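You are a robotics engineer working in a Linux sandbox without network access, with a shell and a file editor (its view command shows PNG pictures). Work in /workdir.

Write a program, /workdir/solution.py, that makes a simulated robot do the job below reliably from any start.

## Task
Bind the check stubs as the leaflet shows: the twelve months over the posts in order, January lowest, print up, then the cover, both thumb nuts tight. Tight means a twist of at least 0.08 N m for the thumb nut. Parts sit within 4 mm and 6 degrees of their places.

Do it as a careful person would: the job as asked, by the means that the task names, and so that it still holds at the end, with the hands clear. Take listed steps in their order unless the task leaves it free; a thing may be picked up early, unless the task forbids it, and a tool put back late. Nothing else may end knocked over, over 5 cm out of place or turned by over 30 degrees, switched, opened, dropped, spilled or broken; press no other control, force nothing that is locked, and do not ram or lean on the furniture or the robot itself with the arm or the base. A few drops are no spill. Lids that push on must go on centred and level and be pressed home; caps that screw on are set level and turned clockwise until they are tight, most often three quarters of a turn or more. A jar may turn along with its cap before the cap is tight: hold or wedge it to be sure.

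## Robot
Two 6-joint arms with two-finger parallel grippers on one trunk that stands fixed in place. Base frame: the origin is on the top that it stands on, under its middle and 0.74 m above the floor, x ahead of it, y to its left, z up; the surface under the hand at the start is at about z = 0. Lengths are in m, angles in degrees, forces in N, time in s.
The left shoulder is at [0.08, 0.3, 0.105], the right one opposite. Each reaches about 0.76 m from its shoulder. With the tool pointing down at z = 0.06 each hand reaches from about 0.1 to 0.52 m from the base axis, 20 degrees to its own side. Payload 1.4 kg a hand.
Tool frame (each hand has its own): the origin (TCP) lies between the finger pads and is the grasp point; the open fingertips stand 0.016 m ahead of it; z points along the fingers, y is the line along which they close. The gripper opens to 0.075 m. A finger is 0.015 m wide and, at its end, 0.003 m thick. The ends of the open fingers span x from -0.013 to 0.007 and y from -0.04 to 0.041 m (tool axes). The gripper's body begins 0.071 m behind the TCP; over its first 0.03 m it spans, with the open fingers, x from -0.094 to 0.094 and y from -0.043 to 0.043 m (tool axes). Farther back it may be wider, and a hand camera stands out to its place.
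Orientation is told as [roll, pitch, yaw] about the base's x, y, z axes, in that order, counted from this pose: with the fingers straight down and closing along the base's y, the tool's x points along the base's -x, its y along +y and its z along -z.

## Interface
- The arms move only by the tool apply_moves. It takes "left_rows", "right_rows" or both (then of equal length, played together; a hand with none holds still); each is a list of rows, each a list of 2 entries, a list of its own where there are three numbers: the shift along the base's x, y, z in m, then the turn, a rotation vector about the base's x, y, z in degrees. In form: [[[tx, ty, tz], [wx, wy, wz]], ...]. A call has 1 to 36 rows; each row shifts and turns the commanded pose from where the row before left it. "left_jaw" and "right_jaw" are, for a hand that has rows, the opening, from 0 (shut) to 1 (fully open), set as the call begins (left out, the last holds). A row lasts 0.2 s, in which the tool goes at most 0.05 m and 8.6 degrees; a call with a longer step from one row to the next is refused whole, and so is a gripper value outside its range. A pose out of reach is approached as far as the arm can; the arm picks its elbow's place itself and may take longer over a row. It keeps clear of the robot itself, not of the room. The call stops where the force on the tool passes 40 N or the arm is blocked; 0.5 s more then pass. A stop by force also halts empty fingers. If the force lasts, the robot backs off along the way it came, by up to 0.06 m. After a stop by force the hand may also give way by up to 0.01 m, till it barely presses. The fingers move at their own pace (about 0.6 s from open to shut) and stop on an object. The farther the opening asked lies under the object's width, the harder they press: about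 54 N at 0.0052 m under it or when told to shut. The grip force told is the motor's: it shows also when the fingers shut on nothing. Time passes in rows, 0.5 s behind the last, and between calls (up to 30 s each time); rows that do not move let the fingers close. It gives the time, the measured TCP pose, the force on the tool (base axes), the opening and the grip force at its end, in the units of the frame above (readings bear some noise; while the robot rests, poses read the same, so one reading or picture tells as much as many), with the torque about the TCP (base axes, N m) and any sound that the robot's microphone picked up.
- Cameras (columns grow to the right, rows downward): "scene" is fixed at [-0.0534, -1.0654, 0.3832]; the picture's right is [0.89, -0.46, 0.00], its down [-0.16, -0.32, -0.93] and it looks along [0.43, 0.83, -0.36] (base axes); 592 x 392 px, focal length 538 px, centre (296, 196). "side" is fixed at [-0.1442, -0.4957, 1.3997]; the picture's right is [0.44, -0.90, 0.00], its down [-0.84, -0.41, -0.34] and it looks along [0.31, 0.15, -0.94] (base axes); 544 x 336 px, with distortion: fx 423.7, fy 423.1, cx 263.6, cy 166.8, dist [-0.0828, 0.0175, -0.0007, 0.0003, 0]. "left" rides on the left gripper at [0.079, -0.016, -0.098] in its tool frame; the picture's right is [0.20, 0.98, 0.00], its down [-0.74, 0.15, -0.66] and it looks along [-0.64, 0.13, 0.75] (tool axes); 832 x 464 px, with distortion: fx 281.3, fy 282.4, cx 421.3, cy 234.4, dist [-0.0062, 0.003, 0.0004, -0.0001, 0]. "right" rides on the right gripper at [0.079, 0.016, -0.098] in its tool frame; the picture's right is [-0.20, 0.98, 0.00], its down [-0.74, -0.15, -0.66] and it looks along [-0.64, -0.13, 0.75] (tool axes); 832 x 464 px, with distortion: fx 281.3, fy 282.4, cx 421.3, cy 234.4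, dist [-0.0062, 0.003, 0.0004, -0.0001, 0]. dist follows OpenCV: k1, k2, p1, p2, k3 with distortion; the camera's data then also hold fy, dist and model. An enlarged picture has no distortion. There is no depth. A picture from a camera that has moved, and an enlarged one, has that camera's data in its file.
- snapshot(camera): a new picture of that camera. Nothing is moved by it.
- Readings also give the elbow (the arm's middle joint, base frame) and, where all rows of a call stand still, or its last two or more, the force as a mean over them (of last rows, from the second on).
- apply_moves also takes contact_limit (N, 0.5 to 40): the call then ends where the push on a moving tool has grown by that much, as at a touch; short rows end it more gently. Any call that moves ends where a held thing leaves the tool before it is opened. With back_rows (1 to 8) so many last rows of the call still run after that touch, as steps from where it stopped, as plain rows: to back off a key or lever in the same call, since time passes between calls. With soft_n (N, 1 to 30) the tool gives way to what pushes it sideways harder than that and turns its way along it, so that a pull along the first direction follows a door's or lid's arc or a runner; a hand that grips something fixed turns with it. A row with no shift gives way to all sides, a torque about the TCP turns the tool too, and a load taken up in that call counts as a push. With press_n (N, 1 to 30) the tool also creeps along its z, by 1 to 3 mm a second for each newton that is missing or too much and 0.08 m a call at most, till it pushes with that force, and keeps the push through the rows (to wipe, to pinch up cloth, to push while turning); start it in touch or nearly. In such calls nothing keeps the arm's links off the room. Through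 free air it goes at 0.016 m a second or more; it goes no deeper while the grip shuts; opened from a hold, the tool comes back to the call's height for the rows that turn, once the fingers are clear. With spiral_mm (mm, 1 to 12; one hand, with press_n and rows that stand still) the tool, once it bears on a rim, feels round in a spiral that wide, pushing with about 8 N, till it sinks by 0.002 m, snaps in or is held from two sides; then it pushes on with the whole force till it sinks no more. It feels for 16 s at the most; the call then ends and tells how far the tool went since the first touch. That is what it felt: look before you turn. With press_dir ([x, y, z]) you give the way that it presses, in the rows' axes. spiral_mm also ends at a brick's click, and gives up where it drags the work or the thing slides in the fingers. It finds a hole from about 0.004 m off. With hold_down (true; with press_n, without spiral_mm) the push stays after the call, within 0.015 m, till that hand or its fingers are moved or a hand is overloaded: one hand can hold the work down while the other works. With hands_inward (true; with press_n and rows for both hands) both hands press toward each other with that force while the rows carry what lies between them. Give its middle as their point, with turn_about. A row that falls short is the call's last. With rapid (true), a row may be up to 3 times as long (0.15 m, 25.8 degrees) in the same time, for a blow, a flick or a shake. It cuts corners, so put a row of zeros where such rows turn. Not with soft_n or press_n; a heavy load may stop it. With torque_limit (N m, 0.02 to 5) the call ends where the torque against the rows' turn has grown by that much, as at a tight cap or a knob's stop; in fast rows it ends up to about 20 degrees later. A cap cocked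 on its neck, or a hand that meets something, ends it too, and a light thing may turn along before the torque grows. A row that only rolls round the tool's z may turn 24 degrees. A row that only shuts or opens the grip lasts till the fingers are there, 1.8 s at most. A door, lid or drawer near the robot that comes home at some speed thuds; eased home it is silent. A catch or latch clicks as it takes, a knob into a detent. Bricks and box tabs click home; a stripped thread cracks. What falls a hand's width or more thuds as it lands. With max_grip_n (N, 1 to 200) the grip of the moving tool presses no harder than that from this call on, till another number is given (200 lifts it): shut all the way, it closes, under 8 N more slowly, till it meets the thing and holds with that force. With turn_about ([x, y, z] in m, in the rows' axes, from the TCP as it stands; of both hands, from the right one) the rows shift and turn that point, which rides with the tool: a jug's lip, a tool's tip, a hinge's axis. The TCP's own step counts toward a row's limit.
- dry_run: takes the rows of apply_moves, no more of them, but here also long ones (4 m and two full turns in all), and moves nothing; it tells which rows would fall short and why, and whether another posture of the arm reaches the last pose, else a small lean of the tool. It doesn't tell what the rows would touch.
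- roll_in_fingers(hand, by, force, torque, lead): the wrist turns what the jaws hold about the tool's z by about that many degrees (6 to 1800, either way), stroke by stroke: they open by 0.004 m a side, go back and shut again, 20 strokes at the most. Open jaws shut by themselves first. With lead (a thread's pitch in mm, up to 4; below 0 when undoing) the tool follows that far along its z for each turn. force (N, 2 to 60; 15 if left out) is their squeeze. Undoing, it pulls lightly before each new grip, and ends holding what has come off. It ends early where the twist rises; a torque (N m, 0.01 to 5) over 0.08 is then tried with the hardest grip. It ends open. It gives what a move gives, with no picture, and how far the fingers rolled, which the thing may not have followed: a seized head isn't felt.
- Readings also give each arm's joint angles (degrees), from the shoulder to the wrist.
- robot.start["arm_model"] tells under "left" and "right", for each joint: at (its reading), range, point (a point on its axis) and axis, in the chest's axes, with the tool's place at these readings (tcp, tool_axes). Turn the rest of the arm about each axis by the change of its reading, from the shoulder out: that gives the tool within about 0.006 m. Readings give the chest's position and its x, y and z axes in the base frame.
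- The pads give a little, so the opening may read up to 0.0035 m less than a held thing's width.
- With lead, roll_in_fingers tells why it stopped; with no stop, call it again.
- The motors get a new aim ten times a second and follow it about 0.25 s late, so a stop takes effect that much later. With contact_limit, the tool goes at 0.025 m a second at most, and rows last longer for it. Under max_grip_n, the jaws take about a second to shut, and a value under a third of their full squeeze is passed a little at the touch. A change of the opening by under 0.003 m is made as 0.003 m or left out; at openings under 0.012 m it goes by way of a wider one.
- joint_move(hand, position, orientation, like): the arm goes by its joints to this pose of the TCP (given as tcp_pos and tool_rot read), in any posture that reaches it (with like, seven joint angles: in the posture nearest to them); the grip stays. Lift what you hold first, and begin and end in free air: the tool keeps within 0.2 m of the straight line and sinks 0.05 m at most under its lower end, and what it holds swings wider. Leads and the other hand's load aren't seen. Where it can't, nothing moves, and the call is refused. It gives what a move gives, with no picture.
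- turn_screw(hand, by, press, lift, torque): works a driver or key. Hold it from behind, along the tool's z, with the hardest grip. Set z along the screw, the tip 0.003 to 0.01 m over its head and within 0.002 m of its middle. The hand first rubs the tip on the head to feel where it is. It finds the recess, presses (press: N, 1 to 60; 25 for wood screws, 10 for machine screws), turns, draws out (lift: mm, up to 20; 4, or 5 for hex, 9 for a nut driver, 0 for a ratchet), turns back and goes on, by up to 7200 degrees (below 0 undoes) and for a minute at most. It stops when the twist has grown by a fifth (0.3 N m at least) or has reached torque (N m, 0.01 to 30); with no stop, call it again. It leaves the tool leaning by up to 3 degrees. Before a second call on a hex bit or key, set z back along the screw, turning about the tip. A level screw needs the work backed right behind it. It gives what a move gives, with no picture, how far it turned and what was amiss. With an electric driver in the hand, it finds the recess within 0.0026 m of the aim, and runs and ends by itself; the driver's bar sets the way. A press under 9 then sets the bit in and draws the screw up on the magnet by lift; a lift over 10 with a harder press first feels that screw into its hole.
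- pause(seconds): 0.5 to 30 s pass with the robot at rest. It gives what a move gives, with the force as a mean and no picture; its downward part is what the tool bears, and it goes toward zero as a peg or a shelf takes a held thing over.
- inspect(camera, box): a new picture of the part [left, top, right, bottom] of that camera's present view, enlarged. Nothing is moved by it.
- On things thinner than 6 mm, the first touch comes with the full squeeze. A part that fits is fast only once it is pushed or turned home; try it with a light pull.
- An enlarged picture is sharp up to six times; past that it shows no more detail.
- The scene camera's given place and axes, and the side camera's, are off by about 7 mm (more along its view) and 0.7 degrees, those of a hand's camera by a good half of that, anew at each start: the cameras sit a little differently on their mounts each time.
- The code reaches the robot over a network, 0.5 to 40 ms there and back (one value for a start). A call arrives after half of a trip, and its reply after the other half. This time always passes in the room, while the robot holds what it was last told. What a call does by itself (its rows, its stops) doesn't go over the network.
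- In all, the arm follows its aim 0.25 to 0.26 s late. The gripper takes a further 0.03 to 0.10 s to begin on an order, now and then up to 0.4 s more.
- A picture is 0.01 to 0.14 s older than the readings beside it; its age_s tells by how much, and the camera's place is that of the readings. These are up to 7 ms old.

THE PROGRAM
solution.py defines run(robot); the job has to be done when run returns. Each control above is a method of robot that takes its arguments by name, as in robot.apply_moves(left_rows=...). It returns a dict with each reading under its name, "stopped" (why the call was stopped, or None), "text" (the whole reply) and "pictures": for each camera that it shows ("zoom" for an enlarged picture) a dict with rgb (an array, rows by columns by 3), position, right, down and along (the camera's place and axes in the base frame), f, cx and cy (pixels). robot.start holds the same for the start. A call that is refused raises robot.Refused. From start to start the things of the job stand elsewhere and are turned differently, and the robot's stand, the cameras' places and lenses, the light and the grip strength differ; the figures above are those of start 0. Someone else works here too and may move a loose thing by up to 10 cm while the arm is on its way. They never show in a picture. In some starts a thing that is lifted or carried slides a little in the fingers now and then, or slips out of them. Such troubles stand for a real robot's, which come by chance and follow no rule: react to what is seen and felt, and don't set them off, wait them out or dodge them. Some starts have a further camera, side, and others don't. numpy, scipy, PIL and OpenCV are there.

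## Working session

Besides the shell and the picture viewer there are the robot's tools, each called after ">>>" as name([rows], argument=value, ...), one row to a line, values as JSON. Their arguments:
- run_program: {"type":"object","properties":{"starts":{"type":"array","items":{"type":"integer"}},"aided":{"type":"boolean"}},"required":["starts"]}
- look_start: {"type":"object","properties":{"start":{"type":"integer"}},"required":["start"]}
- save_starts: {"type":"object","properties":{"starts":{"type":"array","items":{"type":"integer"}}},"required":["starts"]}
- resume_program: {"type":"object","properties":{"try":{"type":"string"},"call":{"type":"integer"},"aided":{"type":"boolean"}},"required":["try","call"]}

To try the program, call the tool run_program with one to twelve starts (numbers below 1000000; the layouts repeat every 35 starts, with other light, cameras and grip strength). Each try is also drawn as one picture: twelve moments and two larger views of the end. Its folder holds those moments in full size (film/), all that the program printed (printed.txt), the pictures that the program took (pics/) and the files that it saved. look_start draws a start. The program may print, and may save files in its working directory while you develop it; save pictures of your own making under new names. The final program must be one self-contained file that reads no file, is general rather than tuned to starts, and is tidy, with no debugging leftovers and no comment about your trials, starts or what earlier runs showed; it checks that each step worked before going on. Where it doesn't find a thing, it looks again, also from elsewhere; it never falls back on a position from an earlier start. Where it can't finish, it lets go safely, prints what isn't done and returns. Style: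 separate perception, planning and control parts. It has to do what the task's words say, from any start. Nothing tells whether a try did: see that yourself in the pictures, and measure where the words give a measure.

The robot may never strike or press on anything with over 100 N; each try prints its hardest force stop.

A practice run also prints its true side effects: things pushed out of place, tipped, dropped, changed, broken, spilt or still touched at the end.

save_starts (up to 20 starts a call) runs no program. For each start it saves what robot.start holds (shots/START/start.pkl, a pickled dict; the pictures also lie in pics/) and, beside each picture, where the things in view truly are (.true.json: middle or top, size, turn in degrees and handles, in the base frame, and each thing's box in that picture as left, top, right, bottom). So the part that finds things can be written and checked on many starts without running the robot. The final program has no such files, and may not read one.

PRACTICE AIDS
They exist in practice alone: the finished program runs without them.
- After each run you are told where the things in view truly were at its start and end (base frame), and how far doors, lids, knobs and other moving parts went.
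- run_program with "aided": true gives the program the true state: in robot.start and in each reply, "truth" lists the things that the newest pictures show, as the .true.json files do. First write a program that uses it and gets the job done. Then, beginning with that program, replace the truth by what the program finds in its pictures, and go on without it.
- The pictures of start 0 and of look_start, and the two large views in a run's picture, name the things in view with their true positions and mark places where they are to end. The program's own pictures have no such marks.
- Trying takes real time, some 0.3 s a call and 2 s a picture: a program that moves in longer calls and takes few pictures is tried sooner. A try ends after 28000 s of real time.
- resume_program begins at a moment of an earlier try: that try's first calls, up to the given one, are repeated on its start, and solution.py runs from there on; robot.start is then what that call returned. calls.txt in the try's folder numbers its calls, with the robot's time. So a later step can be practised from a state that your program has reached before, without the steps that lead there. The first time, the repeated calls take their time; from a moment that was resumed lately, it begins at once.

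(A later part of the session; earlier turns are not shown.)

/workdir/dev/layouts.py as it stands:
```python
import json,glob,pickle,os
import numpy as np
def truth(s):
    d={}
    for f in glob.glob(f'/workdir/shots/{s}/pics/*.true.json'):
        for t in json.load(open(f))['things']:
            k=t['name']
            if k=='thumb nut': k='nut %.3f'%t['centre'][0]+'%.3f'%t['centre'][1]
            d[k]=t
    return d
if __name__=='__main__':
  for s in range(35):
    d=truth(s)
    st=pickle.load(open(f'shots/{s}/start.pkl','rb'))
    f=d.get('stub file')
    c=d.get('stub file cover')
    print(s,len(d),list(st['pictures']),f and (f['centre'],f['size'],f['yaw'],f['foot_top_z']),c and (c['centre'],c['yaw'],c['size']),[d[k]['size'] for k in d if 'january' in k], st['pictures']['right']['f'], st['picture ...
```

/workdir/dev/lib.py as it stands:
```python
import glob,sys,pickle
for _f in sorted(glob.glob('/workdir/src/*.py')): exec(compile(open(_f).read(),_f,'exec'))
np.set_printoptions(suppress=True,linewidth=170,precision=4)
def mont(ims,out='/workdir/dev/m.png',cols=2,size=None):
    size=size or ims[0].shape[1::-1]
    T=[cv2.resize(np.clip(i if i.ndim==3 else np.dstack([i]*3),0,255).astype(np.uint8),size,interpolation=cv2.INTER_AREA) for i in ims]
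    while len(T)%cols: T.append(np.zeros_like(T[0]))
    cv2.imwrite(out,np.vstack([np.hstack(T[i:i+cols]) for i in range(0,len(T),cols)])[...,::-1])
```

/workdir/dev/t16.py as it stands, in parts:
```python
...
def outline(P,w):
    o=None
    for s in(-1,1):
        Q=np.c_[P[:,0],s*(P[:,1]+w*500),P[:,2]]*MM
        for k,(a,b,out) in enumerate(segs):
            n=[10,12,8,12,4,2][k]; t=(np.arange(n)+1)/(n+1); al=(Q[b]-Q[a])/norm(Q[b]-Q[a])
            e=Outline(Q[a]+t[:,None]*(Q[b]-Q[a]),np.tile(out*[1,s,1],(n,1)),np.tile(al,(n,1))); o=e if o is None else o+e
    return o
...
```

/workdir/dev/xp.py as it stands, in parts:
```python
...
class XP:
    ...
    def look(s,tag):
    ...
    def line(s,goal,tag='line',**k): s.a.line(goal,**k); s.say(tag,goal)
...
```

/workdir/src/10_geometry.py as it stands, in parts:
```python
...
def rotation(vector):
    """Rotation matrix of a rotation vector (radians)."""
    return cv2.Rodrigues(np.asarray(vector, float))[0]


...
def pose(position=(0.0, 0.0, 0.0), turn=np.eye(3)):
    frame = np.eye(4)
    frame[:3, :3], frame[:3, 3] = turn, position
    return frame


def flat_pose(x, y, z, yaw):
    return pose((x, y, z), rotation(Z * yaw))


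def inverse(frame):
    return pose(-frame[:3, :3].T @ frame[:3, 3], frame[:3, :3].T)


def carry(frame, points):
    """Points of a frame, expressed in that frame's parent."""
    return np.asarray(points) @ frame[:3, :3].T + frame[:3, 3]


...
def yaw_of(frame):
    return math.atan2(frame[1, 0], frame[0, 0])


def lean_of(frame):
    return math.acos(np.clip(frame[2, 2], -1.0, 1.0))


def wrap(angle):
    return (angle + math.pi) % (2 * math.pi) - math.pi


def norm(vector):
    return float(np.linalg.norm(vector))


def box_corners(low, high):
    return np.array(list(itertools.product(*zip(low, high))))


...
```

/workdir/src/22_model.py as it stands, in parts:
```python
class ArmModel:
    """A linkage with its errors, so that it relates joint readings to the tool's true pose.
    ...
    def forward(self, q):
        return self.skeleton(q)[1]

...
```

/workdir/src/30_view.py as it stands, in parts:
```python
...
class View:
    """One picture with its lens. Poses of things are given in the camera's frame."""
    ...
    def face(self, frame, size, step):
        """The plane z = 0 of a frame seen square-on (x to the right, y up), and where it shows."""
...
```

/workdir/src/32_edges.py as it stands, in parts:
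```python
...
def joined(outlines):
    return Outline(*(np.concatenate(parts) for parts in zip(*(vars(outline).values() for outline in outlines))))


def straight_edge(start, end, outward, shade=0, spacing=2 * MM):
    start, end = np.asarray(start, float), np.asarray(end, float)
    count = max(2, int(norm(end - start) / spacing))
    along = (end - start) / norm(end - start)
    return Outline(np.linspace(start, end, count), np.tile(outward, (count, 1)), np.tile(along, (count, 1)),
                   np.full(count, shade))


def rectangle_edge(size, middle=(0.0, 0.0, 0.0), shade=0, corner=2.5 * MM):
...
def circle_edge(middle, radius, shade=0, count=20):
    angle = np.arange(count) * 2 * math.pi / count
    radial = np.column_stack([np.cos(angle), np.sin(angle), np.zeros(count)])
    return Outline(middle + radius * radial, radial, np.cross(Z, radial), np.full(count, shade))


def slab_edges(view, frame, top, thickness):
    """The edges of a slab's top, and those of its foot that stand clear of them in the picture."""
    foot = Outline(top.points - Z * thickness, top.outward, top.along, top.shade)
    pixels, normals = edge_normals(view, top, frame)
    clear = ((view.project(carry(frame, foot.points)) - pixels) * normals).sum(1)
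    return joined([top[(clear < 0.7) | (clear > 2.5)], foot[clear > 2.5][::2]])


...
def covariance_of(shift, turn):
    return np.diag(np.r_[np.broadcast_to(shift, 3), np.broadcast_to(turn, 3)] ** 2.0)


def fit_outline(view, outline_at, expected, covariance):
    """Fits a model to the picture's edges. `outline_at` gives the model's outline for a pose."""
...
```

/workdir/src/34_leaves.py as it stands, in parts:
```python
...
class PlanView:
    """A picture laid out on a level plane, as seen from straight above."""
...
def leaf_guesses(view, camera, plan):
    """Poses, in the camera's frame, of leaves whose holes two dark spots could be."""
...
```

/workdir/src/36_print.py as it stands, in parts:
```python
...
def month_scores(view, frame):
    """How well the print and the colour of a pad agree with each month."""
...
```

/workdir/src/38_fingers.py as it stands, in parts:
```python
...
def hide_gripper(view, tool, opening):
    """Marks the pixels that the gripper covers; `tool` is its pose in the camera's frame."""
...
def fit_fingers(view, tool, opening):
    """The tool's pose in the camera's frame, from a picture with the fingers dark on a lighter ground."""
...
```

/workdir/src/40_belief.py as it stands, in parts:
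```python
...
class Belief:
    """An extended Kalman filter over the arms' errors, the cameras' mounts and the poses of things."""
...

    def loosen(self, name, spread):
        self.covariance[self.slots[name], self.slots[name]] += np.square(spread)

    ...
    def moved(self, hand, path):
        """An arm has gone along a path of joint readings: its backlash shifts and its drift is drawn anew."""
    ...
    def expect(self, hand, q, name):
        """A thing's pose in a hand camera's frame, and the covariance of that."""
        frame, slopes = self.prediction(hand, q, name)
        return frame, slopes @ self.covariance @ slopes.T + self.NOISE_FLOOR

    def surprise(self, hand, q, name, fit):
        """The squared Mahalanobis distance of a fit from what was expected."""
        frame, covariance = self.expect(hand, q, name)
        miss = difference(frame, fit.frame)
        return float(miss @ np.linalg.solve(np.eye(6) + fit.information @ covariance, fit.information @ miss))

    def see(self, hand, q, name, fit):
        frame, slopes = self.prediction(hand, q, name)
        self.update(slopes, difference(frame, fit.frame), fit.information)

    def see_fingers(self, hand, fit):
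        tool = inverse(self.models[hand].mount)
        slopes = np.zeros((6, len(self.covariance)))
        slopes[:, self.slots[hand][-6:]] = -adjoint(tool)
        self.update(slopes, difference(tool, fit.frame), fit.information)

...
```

View /workdir/dev/m.png

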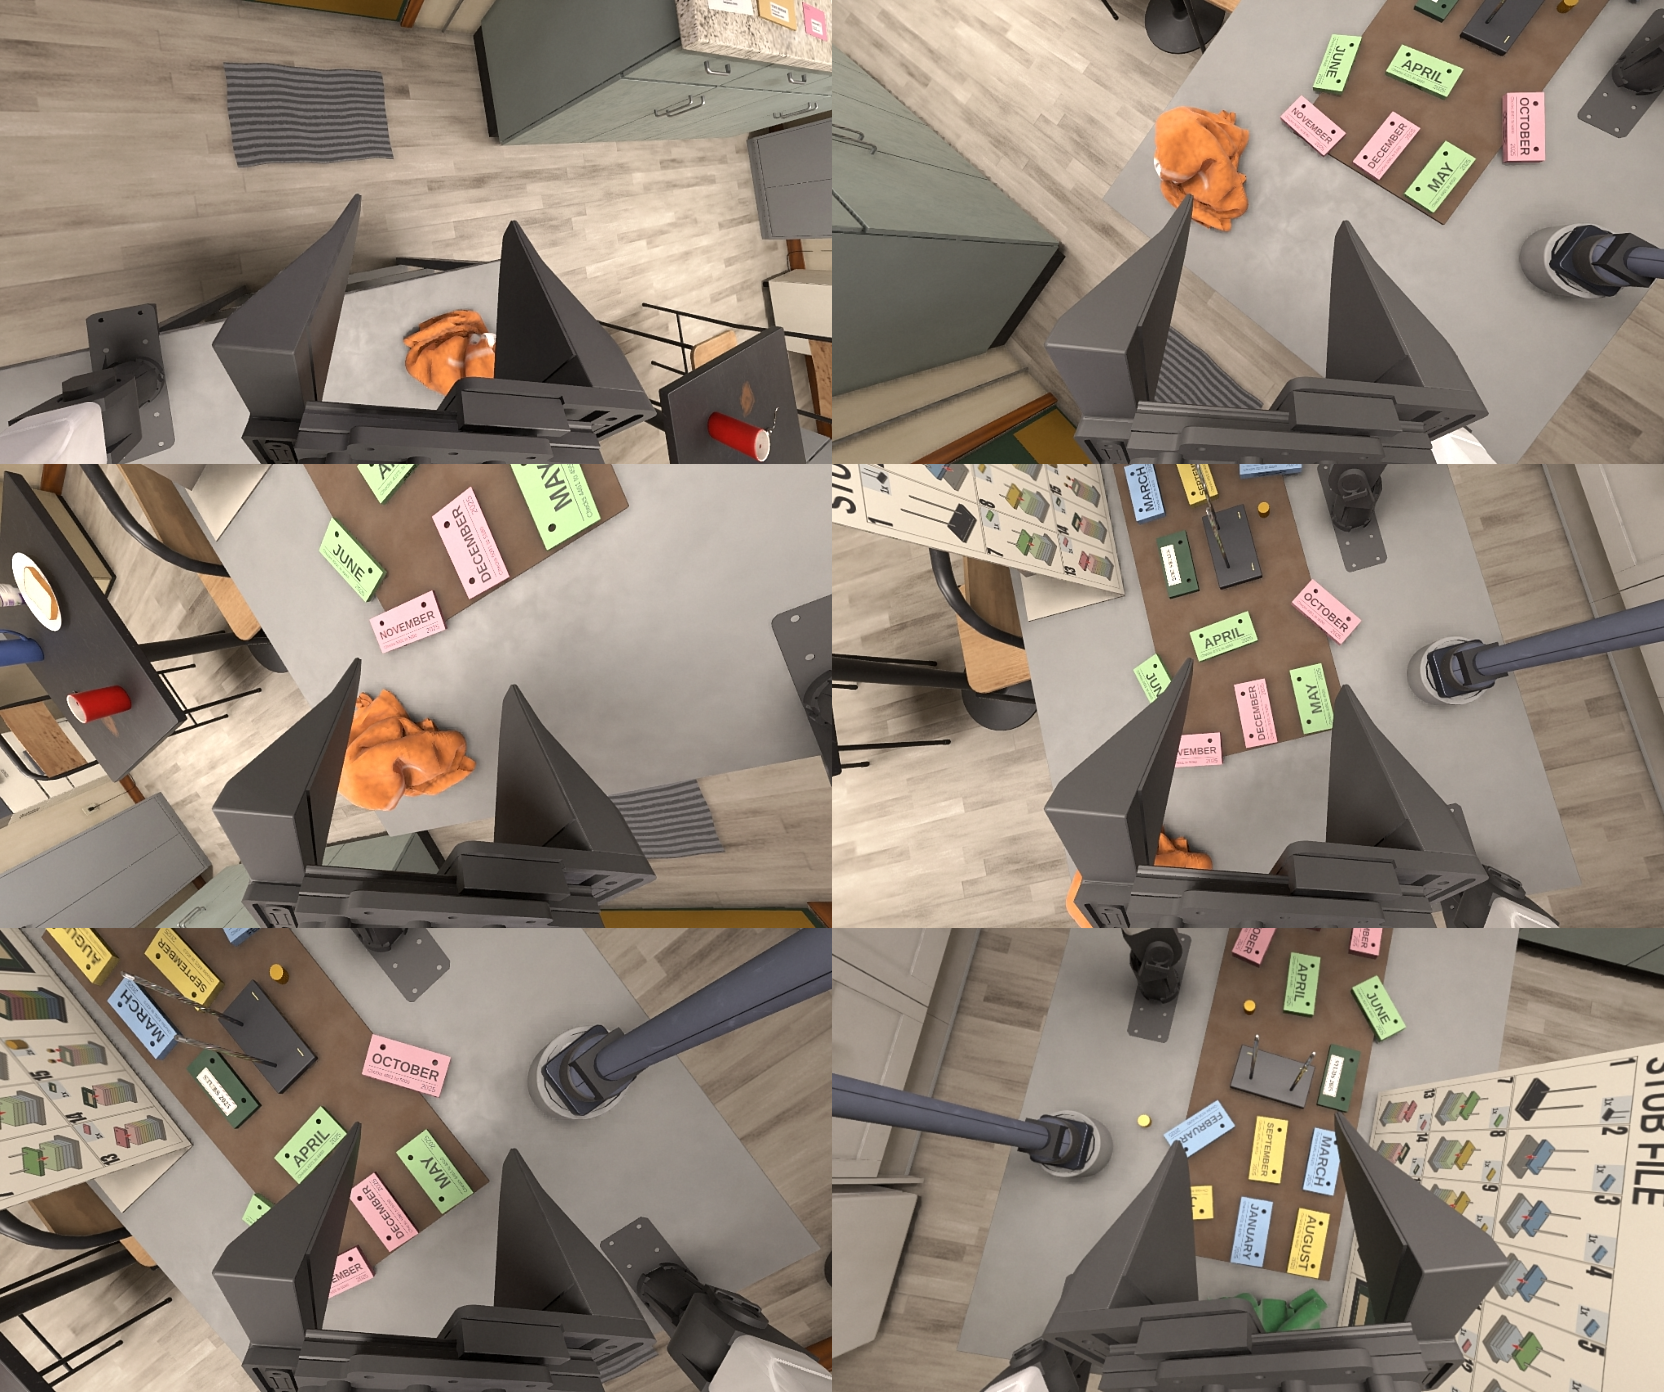

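```bash
cd /workdir/dev; python - <<'E'
from xp import *
L=pickle.load(open('/workdir/runs/005_start13/log.pkl','rb')); L9=pickle.load(open('/workdir/runs/009_start48/log.pkl','rb'))
ims=[cv2.resize(L[21]['pic']['rgb'],(832,464))]
F=flat_pose(.32,-.095,.018,-90*DEG)
l=L9[6]; v=View(l['pic']); C=inverse(l['camera'])@F
# post seen square-on: plane through the post's axis facing the camera
eye=inverse(C)[:3,3]; p=HOLES[1]+[0,0,.130]; d=eye-p; d[2]=0; d/=norm(d)
im,_=v.face(C@pose(p,np.column_stack([np.cross(Z,d),Z,d])),(.0416,.0232),.00005); im=im.astype(np.uint8).copy()
for k in range(-20,21): cv2.line(im,(416+20*k,0),(416+20*k,14 if k%5==0 else 6),(255,0,0)); cv2.line(im,(0,232+20*k),(14 if k%5==0 else 6,232+20*k),(255,0,0))
ims.append(im)
S=pickle.load(open('/workdir/shots/15/start.pkl','rb'))['pictures']['left']; v=View(S); t=_tr=__import__('layouts').truth(15)['stub file cover']
g=inverse(v.told)@flat_pose(*t['centre'][:2],.014,t['yaw']*DEG)
o=lambda fr: joined([slab_edges(v,fr,rectangle_edge(COVER_SIZE),.008)]+[circle_edge(h,HOLE_RADIUS,1) for h in HOLES])
for g in leaf_guesses(v,v.told,PlanView(v,v.told,.014)): pass
best=max((fit_outline(v,o,inverse(v.told)@flat_pose(t['centre'][0]+a,t['centre'][1]+b,.014,t['yaw']*DEG),covariance_of(8*MM,3*DEG)) for a in(-.02,-.01,0,.01,.02) for b in(-.02,-.01,0,.01,.02)),key=lambda f:f.count); print(best.support)
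im,_=v.face(best.frame,(.1248,.0696),.00015); im=im.astype(np.uint8).copy()
for k in range(-12,13): a=int(k*5/.15); cv2.line(im,(416+a,0),(416+a,464 if k%7==0 else 8),(255,0,0)); cv2.line(im,(0,232+a),(832 if k in(0,4) else 8,232+a),(255,0,0))
ims.append(im); ims.append(L9[18]['pic']['rgb']); mont(ims,size=(760,424))
E
```

```text
0.979381443298969
```

View /workdir/dev/m.png

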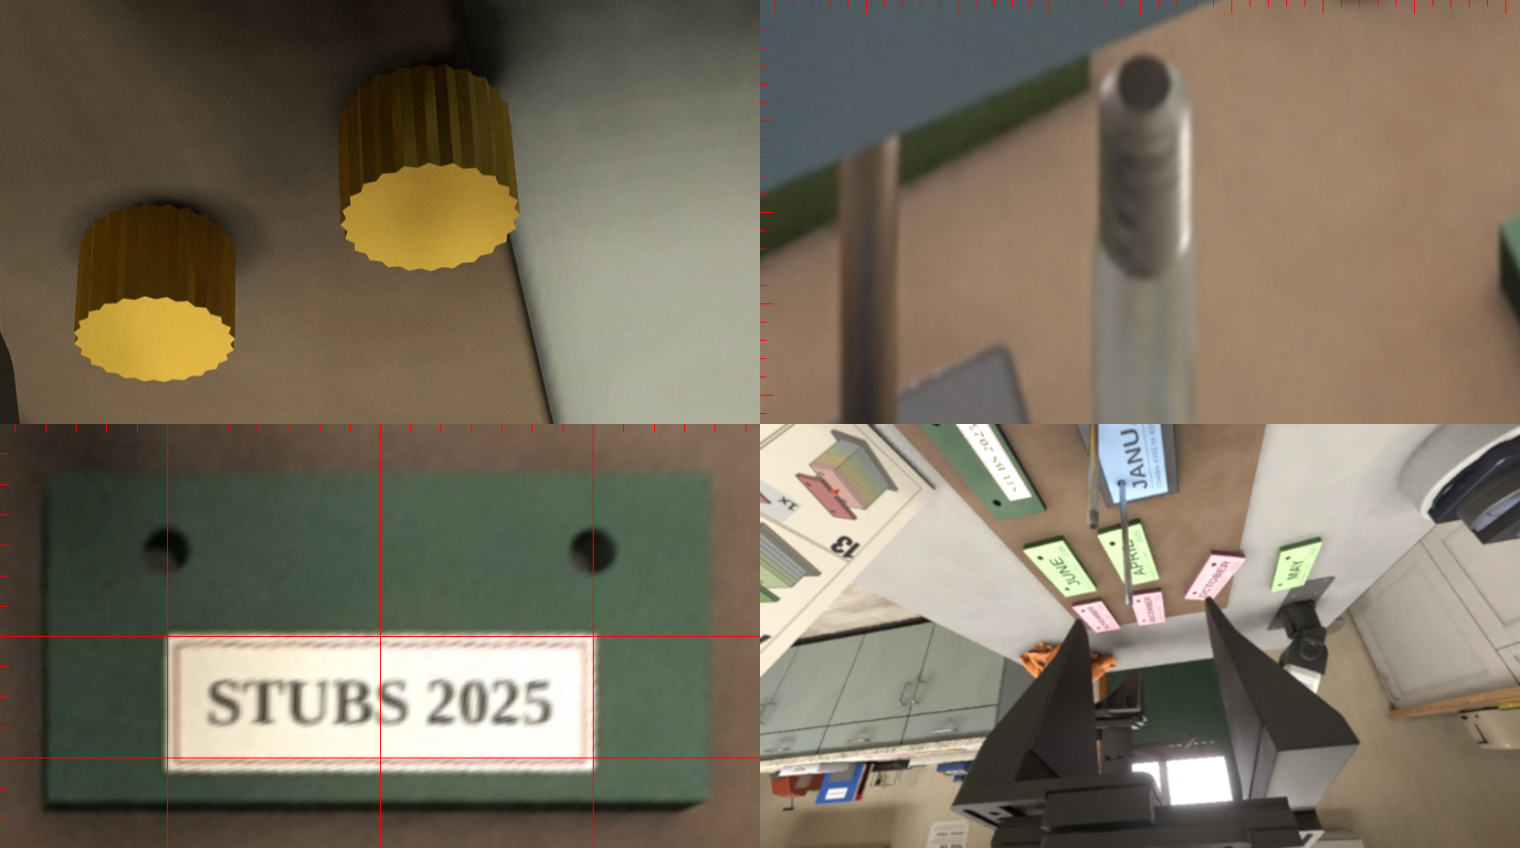

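```bash
cd /workdir; cat > src/05_parts.py <<'E'
# ================================================================ the parts

MONTHS = ("JANUARY", "FEBRUARY", "MARCH", "APRIL", "MAY", "JUNE", "JULY", "AUGUST",
          "SEPTEMBER", "OCTOBER", "NOVEMBER", "DECEMBER")
COVER, FILE = "COVER", "FILE"
LEAVES = MONTHS + (COVER,)
NUTS = ("FIRST NUT", "SECOND NUT")

# Each part has its frame in the middle of its top face; x runs along the print.
PAD_SIZE = np.array([105.0, 52.0, 10.0]) * MM
COVER_SIZE = np.array([109.0, 54.0, 8.0]) * MM
BASE_SIZE = np.array([130.0, 75.0, 12.0]) * MM
NUT_SIZE = np.array([19.0, 19.0, 13.0]) * MM
HOLES = np.array([[-35.0, 14.0, 0.0], [35.0, 14.0, 0.0]]) * MM
HOLE_RADIUS = 3.8 * MM
LABEL_SIZE, LABEL_MIDDLE = (70 * MM, 22 * MM), (0.0, -11 * MM, 0.0)
POST_HEIGHT, POST_RADIUS = 137 * MM, 2.9 * MM
THREAD_LENGTH, THREAD_RADIUS, TIP_RADIUS = 9 * MM, 2.5 * MM, 1.4 * MM
DASHES, DASH_SIZE = np.array([[-46.5, -25.0, 0.0], [46.5, -25.0, 0.0]]) * MM, (12 * MM, 2 * MM)
MAT_SIZE = np.array([290.0, 680.0, 6.0]) * MM
MAT_TOP = MAT_SIZE[2]


def size_of(name):
    if name in NUTS:
        return NUT_SIZE
    return {COVER: COVER_SIZE, FILE: BASE_SIZE}.get(name, PAD_SIZE)


def bounds_of(name):
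    """Two opposite corners of the box round a part, in its frame."""
    return size_of(name) * [-0.5, -0.5, -1.0], size_of(name) * [0.5, 0.5, 0.0]


def stack_height(names):
    return sum(size_of(name)[2] for name in names)
E
cat > src/33_plan_view.py <<'E'
class PlanView:
    """A picture laid out on a level plane over the work area, as seen from straight above."""
    SIZE = np.array([0.76, 1.56])

    def __init__(self, view, camera, height, step=1 * MM):
        self.frame, self.step = pose((0.28, 0.0, height)), step
        self.rgb, self.shown = view.face(inverse(camera) @ self.frame, self.SIZE, step)
        rows, columns = np.ogrid[:self.shown.shape[0], :self.shown.shape[1]]
        column, row = self.pixel(camera[:3, 3])
        self.shown &= np.hypot(columns - column, rows - row) * step < 2.2 * (camera[2, 3] - height)

    def place(self, pixels):
        flat = ((np.asarray(pixels, float) + 0.5) * self.step - self.SIZE / 2) * [1, -1]
        return np.concatenate([flat, np.zeros(flat.shape[:-1] + (1,))], -1) + self.frame[:3, 3]

    def pixel(self, points):
        flat = (np.asarray(points) - self.frame[:3, 3])[..., :2] * [1, -1]
        return (flat + self.SIZE / 2) / self.step - 0.5

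    def paint(self, mask, corners, value):
        cv2.fillConvexPoly(mask, cv2.convexHull(np.round(self.pixel(corners)).astype(np.int32)), value)

    def edge_field(self):
        """Edges as complex numbers: strength times twice the direction across them."""
        light = cv2.GaussianBlur(np.log(self.rgb + 25), (0, 0), 0.7)
        rise = cv2.Sobel(light, cv2.CV_32F, 1, 0) / 8 - 1j * cv2.Sobel(light, cv2.CV_32F, 0, 1) / 8
        doubled = (rise * rise).sum(2)
        steep = np.sqrt(np.abs(doubled)) + 1e-9
        return doubled / steep / (steep + 0.04)


def blend(plans, fields):
    """The mean of a field over the plans that show each place."""
    weights = [cv2.erode(plan.shown.astype(np.uint8), np.ones((5, 5))) for plan in plans]
    return sum(part * weight for part, weight in zip(fields, weights)) / (sum(weights) + np.float32(0.3))


def search_outline(looks, height, outline, yaws):
    """The level poses at that height where the outline lies best on the edges that the pictures show."""
    plans = [PlanView(view, camera, height, 2 * MM) for view, camera in looks]
    edges = blend(plans, [plan.edge_field() for plan in plans])
    parts = [np.pad(cv2.GaussianBlur(part.astype(np.float32), (0, 0), 1.0), 200) for part in (edges.real, edges.imag)]
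    rows, columns = edges.shape
    best, best_yaw = np.zeros(edges.shape, np.float32), np.zeros(edges.shape)
    for yaw in yaws:
        turn, score = rotation(Z * yaw), np.zeros(edges.shape, np.float32)
        for point, outward in zip(outline.points @ turn.T / plans[0].step, outline.outward @ turn.T):
            top, left, across = 200 - round(point[1]), 200 + round(point[0]), complex(*outward[:2]) ** 2
            for part, weight in zip(parts, (across.real, across.imag)):
                score += weight * part[top:top + rows, left:left + columns]
        best_yaw[score > best], best = yaw, np.maximum(score, best)
    return [flat_pose(*plans[0].place(peak), best_yaw[peak[1], peak[0]]) for peak in peaks_of(best, 15, 0.0)[:6]]


def peaks_of(values, apart, least):
    """Columns and rows of the local peaks, the highest first."""
    found = np.argwhere((values == cv2.dilate(values, np.ones((apart, apart)))) & (values > least))
    return found[np.argsort(-values[tuple(found.T)])][:, ::-1]
E
cat > src/34_leaves.py <<'E'
def leaf_outline(view, name, frame):
    size = size_of(name)
    edges = [slab_edges(view, frame, rectangle_edge(size), size[2])]
    edges += [circle_edge(hole, HOLE_RADIUS, 1) for hole in HOLES]
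    if name == COVER:
        edges.append(rectangle_edge(LABEL_SIZE, LABEL_MIDDLE, -1))
    return joined(edges)


def face_colour(view, frame):
    """The colour of the blank strip between a leaf's holes."""
    strip, shown = view.face(frame @ pose((0, 16 * MM, 0)), (52 * MM, 10 * MM), 2 * MM)
    return np.median(strip[shown], axis=0) if shown.sum() > 5 else None


def dark_spots(plan):
    """Round dark spots of a hole's size that have an even, brighter surround."""
    light = np.log(plan.rgb.mean(2) + 12)
    response = cv2.GaussianBlur(light, (0, 0), 5.0) - cv2.GaussianBlur(light, (0, 0), 2.2)
    spots = peaks_of(response * plan.shown, 7, 0.05)[:3000].astype(np.float32)
    if not len(spots):
        return spots
    angle = np.arange(16) * math.pi / 8
    ring = spots[:, None] + 7.0 * np.column_stack([np.cos(angle), np.sin(angle)]).astype(np.float32)
    smooth = cv2.GaussianBlur(light, (0, 0), 1.0)
    around = np.sort(cv2.remap(smooth, ring, None, cv2.INTER_LINEAR), axis=1)
    middle = cv2.remap(smooth, spots[:, None], None, cv2.INTER_LINEAR)[:, 0]
    depth = around[:, 8] - middle
    return spots[(depth > 0.17) & (around[:, 1] - middle > 0.55 * depth) & (around[:, 14] - around[:, 8] < 0.5 * depth)]


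def leaf_guesses(view, camera):
    """Poses, in the camera's frame, of leaves whose holes two dark spots could be."""
    plan = PlanView(view, camera, MAT_TOP + PAD_SIZE[2])
    span = HOLES[1, 0] - HOLES[0, 0]
    for left, right in itertools.permutations(plan.place(dark_spots(plan)), 2):
        apart = math.dist(left, right)
        if 0.8 * span < apart < 1.25 * span:
            middle = camera[:3, 3] + ((left + right) / 2 - camera[:3, 3]) * span / apart
            frame = flat_pose(*middle, math.atan2(right[1] - left[1], right[0] - left[0]))
            guess = inverse(camera) @ frame @ pose(-HOLES.mean(0))
            if looks_printed(view, guess):
                yield guess


def looks_printed(view, frame):
    """Whether the face is blank between the holes and has print below them."""
    face, shown = view.face(frame, (80 * MM, 44 * MM), 1 * MM)
    if shown.mean() < 0.7:
        return False
    light = np.log(face.mean(2) + 12)
    detail = light - cv2.GaussianBlur(light, (0, 0), 5.0)
    blank, printed = (light[2:13, 14:66] - cv2.blur(light[2:13, 14:66], (13, 11))).std(), detail[16:34, 14:66].std()
    return blank < 0.1 and printed > 2 * blank and printed > 0.07


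def bears_label(view, frame):
    """Whether the face is dark with a light label, as the cover's is."""
    label, shown = view.face(frame @ pose(LABEL_MIDDLE), np.multiply(LABEL_SIZE, 0.85), 2 * MM)
    colour = face_colour(view, frame)
    return colour is not None and shown.mean() > 0.6 and np.median(label[shown]) > 1.6 * colour.mean()
E
cat > src/35_file.py <<'E'
def cylinder_sides(frame, top, bottom, radius, spacing=2 * MM):
    """The two edges that an upright cylinder shows to the camera."""
    eye = inverse(frame)[:3, 3] - top
    aside = np.cross(Z, eye) / max(norm(eye[:2]), 1e-9)
    return joined([straight_edge(top + side * radius * aside, bottom + side * radius * aside, side * aside, 0, spacing)
                   for side in (-1, 1)])


def in_sight(outline, frame, low, high):
    """The part of an outline that the box between two corners does not cover."""
    eye = inverse(frame)[:3, 3]
    shares = (np.array([low, high])[:, None] - eye) / (outline.points - eye + 1e-12)
    return outline[shares.min(0).max(1) > np.minimum(shares.max(0).min(1), 1)]


def file_outline(view, filled, frame):
    """The base and the posts, as far as a stack of the height `filled` leaves them to be seen."""
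    edges = [slab_edges(view, frame, rectangle_edge(BASE_SIZE, corner=5 * MM), BASE_SIZE[2])]
    eye = inverse(frame)[:3, 3]
    for post in HOLES:
        tip, neck = post + Z * POST_HEIGHT, post + Z * (POST_HEIGHT - THREAD_LENGTH)
        if filled + 8 * MM < neck[2]:
            edges.append(cylinder_sides(frame, neck - Z * 2 * MM, post + Z * (filled + 3 * MM), POST_RADIUS, 3 * MM))
        edges.append(cylinder_sides(frame, tip - Z * 2 * MM, neck + Z * 2 * MM, THREAD_RADIUS, 1 * MM))
        if eye[2] > tip[2] and view.focal[0] * TIP_RADIUS / norm(eye - tip) > 2.5:
            edges.append(circle_edge(tip, TIP_RADIUS, 0, 16))
    if not filled:
        return joined(edges + [rectangle_edge(DASH_SIZE, dash, -1, 0.6 * MM) for dash in DASHES])
    reach = COVER_SIZE / 2 + 1 * MM
    return in_sight(joined(edges), frame, (-reach[0], -reach[1], 0.0), (reach[0], reach[1], filled + 1 * MM))


def nut_outline(frame):
    """The rim of the end that faces the camera, the two sides, and what shows of the other rim."""
    radius, height = NUT_SIZE[0] / 2, NUT_SIZE[2]
    eye = inverse(frame)[:3, 3]
    near, far = (0.0, -height) if eye[2] > -height / 2 else (-height, 0.0)
    edges = [circle_edge(Z * near, radius - 0.25 * MM, 0, 48)]
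    if norm(eye[:2]) > 0.15 * norm(eye):
        other = circle_edge(Z * far, radius - 0.25 * MM, 0, 48)
        edges.append(other[other.outward @ eye > 0.2 * norm(eye[:2])])
        edges.append(cylinder_sides(frame, -Z * 1.5 * MM, Z * (1.5 * MM - height), radius, 1 * MM))
    return joined(edges)


def brass_spots(looks, taken):
    """Places of yellow spots of a nut's size, the clearest first; the bodies in `taken` are left out."""
    plans = [PlanView(view, camera, MAT_TOP + 0.7 * NUT_SIZE[2], 2 * MM) for view, camera in looks]
    scores = []
    for plan in plans:
        red, green, blue = np.moveaxis(plan.rgb, 2, 0)
        yellow = (np.minimum(red, green) - blue) / (green + 30)
        ring = np.zeros((21, 21), np.uint8)
        cv2.circle(ring, (10, 10), 9, 1)
        around = cv2.filter2D(np.square(np.maximum(yellow, 0)), -1, ring / ring.sum()) ** 0.5
        scores.append(cv2.GaussianBlur(yellow, (0, 0), 2.0) - np.nan_to_num(around))
    score = blend(plans, scores).astype(np.float32)
    for corners in taken:
        plans[0].paint(score, corners, 0)
    return [(float(score[peak[1], peak[0]]), plans[0].place(peak)) for peak in peaks_of(score, 13, 0.06)[:6]]
E
python - <<'E'
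p='/workdir/src/36_print.py'; s=open(p).read()
s+='''

def read_leaf(view, frame):
    """The name of the leaf that has this pose in the picture; None if it cannot be told."""
    if bears_label(view, frame):
        return COVER
    scores = month_scores(view, frame)
    second, best = np.sort(scores)[-2:]
    return MONTHS[scores.argmax()] if best > 0.68 and best > second + 0.04 else None
'''
open(p,'w').write(s)
p='/workdir/src/40_belief.py'; s=open(p).read()
s=s.replace("    def loosen(","""    def forget(self, name):
        self.things.pop(name, None)

    def loosen(""")
open(p,'w').write(s)
E
cat > src/42_scene.py <<'E'
@dataclass
class Look:
    """A hand camera's picture with the posture of its arm."""
    hand: str
    q: np.ndarray
    view: View


class Scene:
    """What is known of the table: the parts' poses, the stack, the surroundings."""
    LYING = np.r_[0.05, 0.05, 3 * MM, 3 * DEG, 3 * DEG, 20 * DEG]
    ANYHOW = np.r_[0.05, 0.05, 20 * MM, 20 * DEG, 20 * DEG, 20 * DEG]
    GUESSED = covariance_of(np.array([2.0, 2.0, 5.0]) * MM, np.array([5.0, 4.0, 2.0]) * DEG)

    def __init__(self, belief):
        self.belief = belief
        self.things = belief.things
        self.stack = []
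        self.mat = None
        self.cloths = []

    def camera(self, look):
        model = self.belief.models[look.hand]
        return model.forward(look.q) @ model.mount

    def fit(self, view, name, frame, covariance):
        def outline_at(guess):
            if name == FILE:
                return file_outline(view, stack_height(self.stack), guess)
            return nut_outline(guess) if name in NUTS else leaf_outline(view, name, guess)

        return fit_outline(view, outline_at, frame, covariance)

    def take(self, look, name, fit):
        """Takes in a fit; a thing that is new, or not where it was, begins afresh."""
        if name not in self.things or self.belief.surprise(look.hand, look.q, name, fit) > 60:
            frame = self.camera(look) @ fit.frame
            if name in self.things or self.mat is not None:
                self.belief.place(name, frame, self.ANYHOW)
            else:
                self.belief.place(name, flat_pose(*frame[:2, 3], MAT_TOP + 9 * MM, yaw_of(frame)), self.LYING)
        self.belief.see(look.hand, look.q, name, fit)

    def discover(self, look, skip=()):
        """Finds leaves by their holes and their print; tells which."""
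        found = {}
        for guess in leaf_guesses(look.view, self.camera(look)):
            fit = self.fit(look.view, COVER if bears_label(look.view, guess) else MONTHS[0], guess, self.GUESSED)
            name = read_leaf(look.view, fit.frame) if fit.support > 0.8 and fit.count > 90 else None
            if name and name not in (*skip, *self.stack) and fit.count > found.get(name, Fit(guess)).count:
                found[name] = fit
        for name in sorted(found, key=lambda name: name not in self.things):
            self.take(look, name, found[name])
        return set(found)

    def follow(self, look, name, least=0.8):
        """Looks for a thing where it is expected; tells whether it is there."""
        frame, covariance = self.belief.expect(look.hand, look.q, name)
        fit = self.fit(look.view, name, frame, 4 * covariance)
        there = fit.support > least and fit.count > 40 and self.belief.surprise(look.hand, look.q, name, fit) < 30
        if there:
            self.belief.see(look.hand, look.q, name, fit)
        return there
E
sed -i 's/leaf_size/size_of/g' src/*.py
cd dev; cat > t22.py <<'E'
from lib import *
from layouts import truth
import time
def survey(s,verbose=True):
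    L=pickle.load(open(f'/workdir/runs/010_start{s}/log.pkl','rb')); st=pickle.load(open(f'/workdir/shots/{s}/start.pkl','rb'))
    B=Belief({h:ArmModel(st,h) for h in('left','right')}); S=Scene(B); looks=[]; t=time.time()
    for h in B.models:
        ls=[Look(h,l['q'],View(l['pic'])) for l in L if l['cam']==h]; m=B.models[h]
        v=View(dict([l for l in L if l['cam']==h][0]['pic'],rgb=np.max([l.view.rgb for l in ls],0))); f=fit_fingers(v,inverse(m.mount),.075); B.see_fingers(h,f); txt='%s fingers %.2f:'%(h,f.support); q0=ls[0].q
        for l in ls:
            B.moved(h,np.array([q0,l.q])); q0=l.q; hide_gripper(l.view,inverse(m.mount),.075); txt+=' %d'%len(S.discover(l))
        looks+=ls
        if verbose: print(txt,end='  ')
    return S,looks
if __name__=='__main__':
  ims=[]
  for s in(0,3,5,15,21,12):
    t=time.time(); S,looks=survey(s); T=truth(s); print(s,'missing',set(LEAVES)-set(S.things),'%.1fs'%(time.time()-t))
    E=np.array([np.r_[(f[:3,3]-T[k]['centre']-[0,0,size_of(n)[2]/2])/MM,wrap(yaw_of(f)-T[k]['yaw']*DEG)/DEG,lean_of(f)/DEG-T[k]['tilt']] for n,f in S.things.items() for k in[n.lower()+' stub pad' if n!=COVER else 'stub file cover']]); print('   ',E.mean(0).round(1),E.std(0).round(1),np.abs(E).max(0).round(1))
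    lk=[(l.view,S.camera(l)) for l in looks]; t=time.time()
    c=search_outline(lk,.018,rectangle_edge(BASE_SIZE)[::4],np.arange(0,180,4)*DEG); print('    file',[(p[:2,3].round(3),round(yaw_of(p)/DEG)) for p in c[:2]],T['stub file']['centre'],T['stub file']['yaw'],'%.1fs'%(time.time()-t))
    sp=brass_spots(lk,[carry(f,box_corners(*bounds_of(n))) for n,f in S.things.items()]); print('    nuts',[(round(a,2),p[:2].round(3)) for a,p in sp[:4]],[t['centre'][:2] for k,t in T.items() if 'nut' in k])
    P=[PlanView(v,c,.006,2*MM) for v,c in lk]; ims.append(np.rot90(np.dstack([blend(P,[p.rgb[...,k] for p in P]) for k in range(3)])))
  mont(ims)
E
python t22.py
```

```text
left fingers 0.99: 0 6 3 6 7  right fingers 0.97: 6 6 6 4 2  0 missing set() 3.7s
    [ 9.3  4.2 -0.8  1.1  0.5] [4.2 2.3 1.  0.2 1. ] [15.7  7.8  2.7  1.7  2.1]
    file [(array([ 0.279, -0.291]), 92), (array([ 0.199, -0.017]), 92)] [0.27, -0.295, 0.081] -90.0 0.8s
    nuts [(0.36, array([ 0.073, -0.471])), (0.33, array([ 0.213, -0.339])), (0.19, array([ 0.523, -0.673])), (0.12, array([ 0.605, -0.551]))] [[0.202, -0.341], [0.061, -0.468]]
left fingers 0.99: 0 9 5 7 5  right fingers 1.00: 1 9 4 3 2  3 missing set() 4.0s
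    [-1.2 -8.9 -0.9 -1.1  0.8] [5.  2.1 0.9 0.4 0.2] [ 8.1 11.9  2.8  1.7  1.3]
    file [(array([ 0.267, -0.103]), 92), (array([ 0.401, -0.371]), 92)] [0.269, -0.097, 0.081] -89.0 0.8s
    nuts [(0.34, array([ 0.145, -0.023])), (0.22, array([ 0.195, -0.135])), (0.09, array([0.605, 0.293])), (0.09, array([0.531, 0.461]))] [[0.197, -0.128], [0.145, -0.019]]
left fingers 0.99: 3 9 8 3 0  right fingers 0.98: 0 8 5 7 6  5 missing set() 4.1s
    [-3.7  4.5 -1.1  0.5  0.7] [2.1 2.2 1.3 0.2 1. ] [ 8.8 10.8  3.2  1.   2.7]
    file [(array([0.315, 0.159]), 92), (array([ 0.449, -0.113]), 92)] [0.32, 0.155, 0.081] -90.0 0.7s
    nuts [(0.25, array([ 0.137, -0.065])), (0.23, array([0.123, 0.051])), (0.11, array([ 0.565, -0.071])), (0.1, array([0.485, 0.705]))] [[0.124, 0.051], [0.139, -0.068]]
left fingers 1.00: 4 9 5 5 2  right fingers 1.00: 0 7 5 6 5  15 missing set() 3.9s
    [-3.7 -1.8 -0.5 -0.6  1.3] [2.  1.5 2.  0.3 0.3] [6.5 3.9 4.4 1.1 1.7]
    file [(array([0.279, 0.177]), 176), (array([ 0.397, -0.067]), 92)] [0.283, 0.18, 0.081] 176.0 0.8s
    nuts [(0.31, array([0.087, 0.061])), (0.3, array([0.219, 0.289])), (0.1, array([ 0.505, -0.077])), (0.1, array([0.511, 0.593]))] [[0.22, 0.289], [0.091, 0.062]]
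left fingers 1.00: 0 7 6 7 5  right fingers 0.98: 2 9 6 4 2  21 missing set() 3.9s
    [ 2.6  0.2 -0.4  0.2  0.7] [1.1 1.1 1.1 0.2 0.4] [4.3 2.2 2.  0.4 1.1]
    file [(array([ 0.299, -0.141]), 148), (array([ 0.455, -0.299]), 88)] [0.297, -0.143, 0.081] 149.0 0.8s
    nuts [(0.37, array([ 0.129, -0.219])), (0.28, array([ 0.241, -0.359])), (0.12, array([ 0.599, -0.523])), (0.11, array([0.557, 0.245]))] [[0.125, -0.221], [0.238, -0.358]]
left fingers 1.00: 0 5 6 5 6  right fingers 0.99: 0 6 6 2 2  12 missing {'DECEMBER'} 3.7s
    [ 0.2  8.  -1.   1.   0.7] [3.4 1.8 1.6 0.1 0.7] [5.5 9.9 3.4 1.3 1.6]
    file [(array([ 0.315, -0.089]), 88), (array([ 0.447, -0.247]), 92)] [0.316, -0.097, 0.081] -91.0 0.7s
    nuts [(0.33, array([ 0.195, -0.205])), (0.1, array([0.491, 0.463])), (0.09, array([0.561, 0.485])), (0.08, array([0.641, 0.323]))] [[0.193, -0.214], [0.205, -0.101]]/workdir/src/35_file.py:55: RuntimeWarning: invalid value encountered in sqrt
  around = cv2.filter2D(np.square(np.maximum(yellow, 0)), -1, ring / ring.sum()) ** 0.5
```

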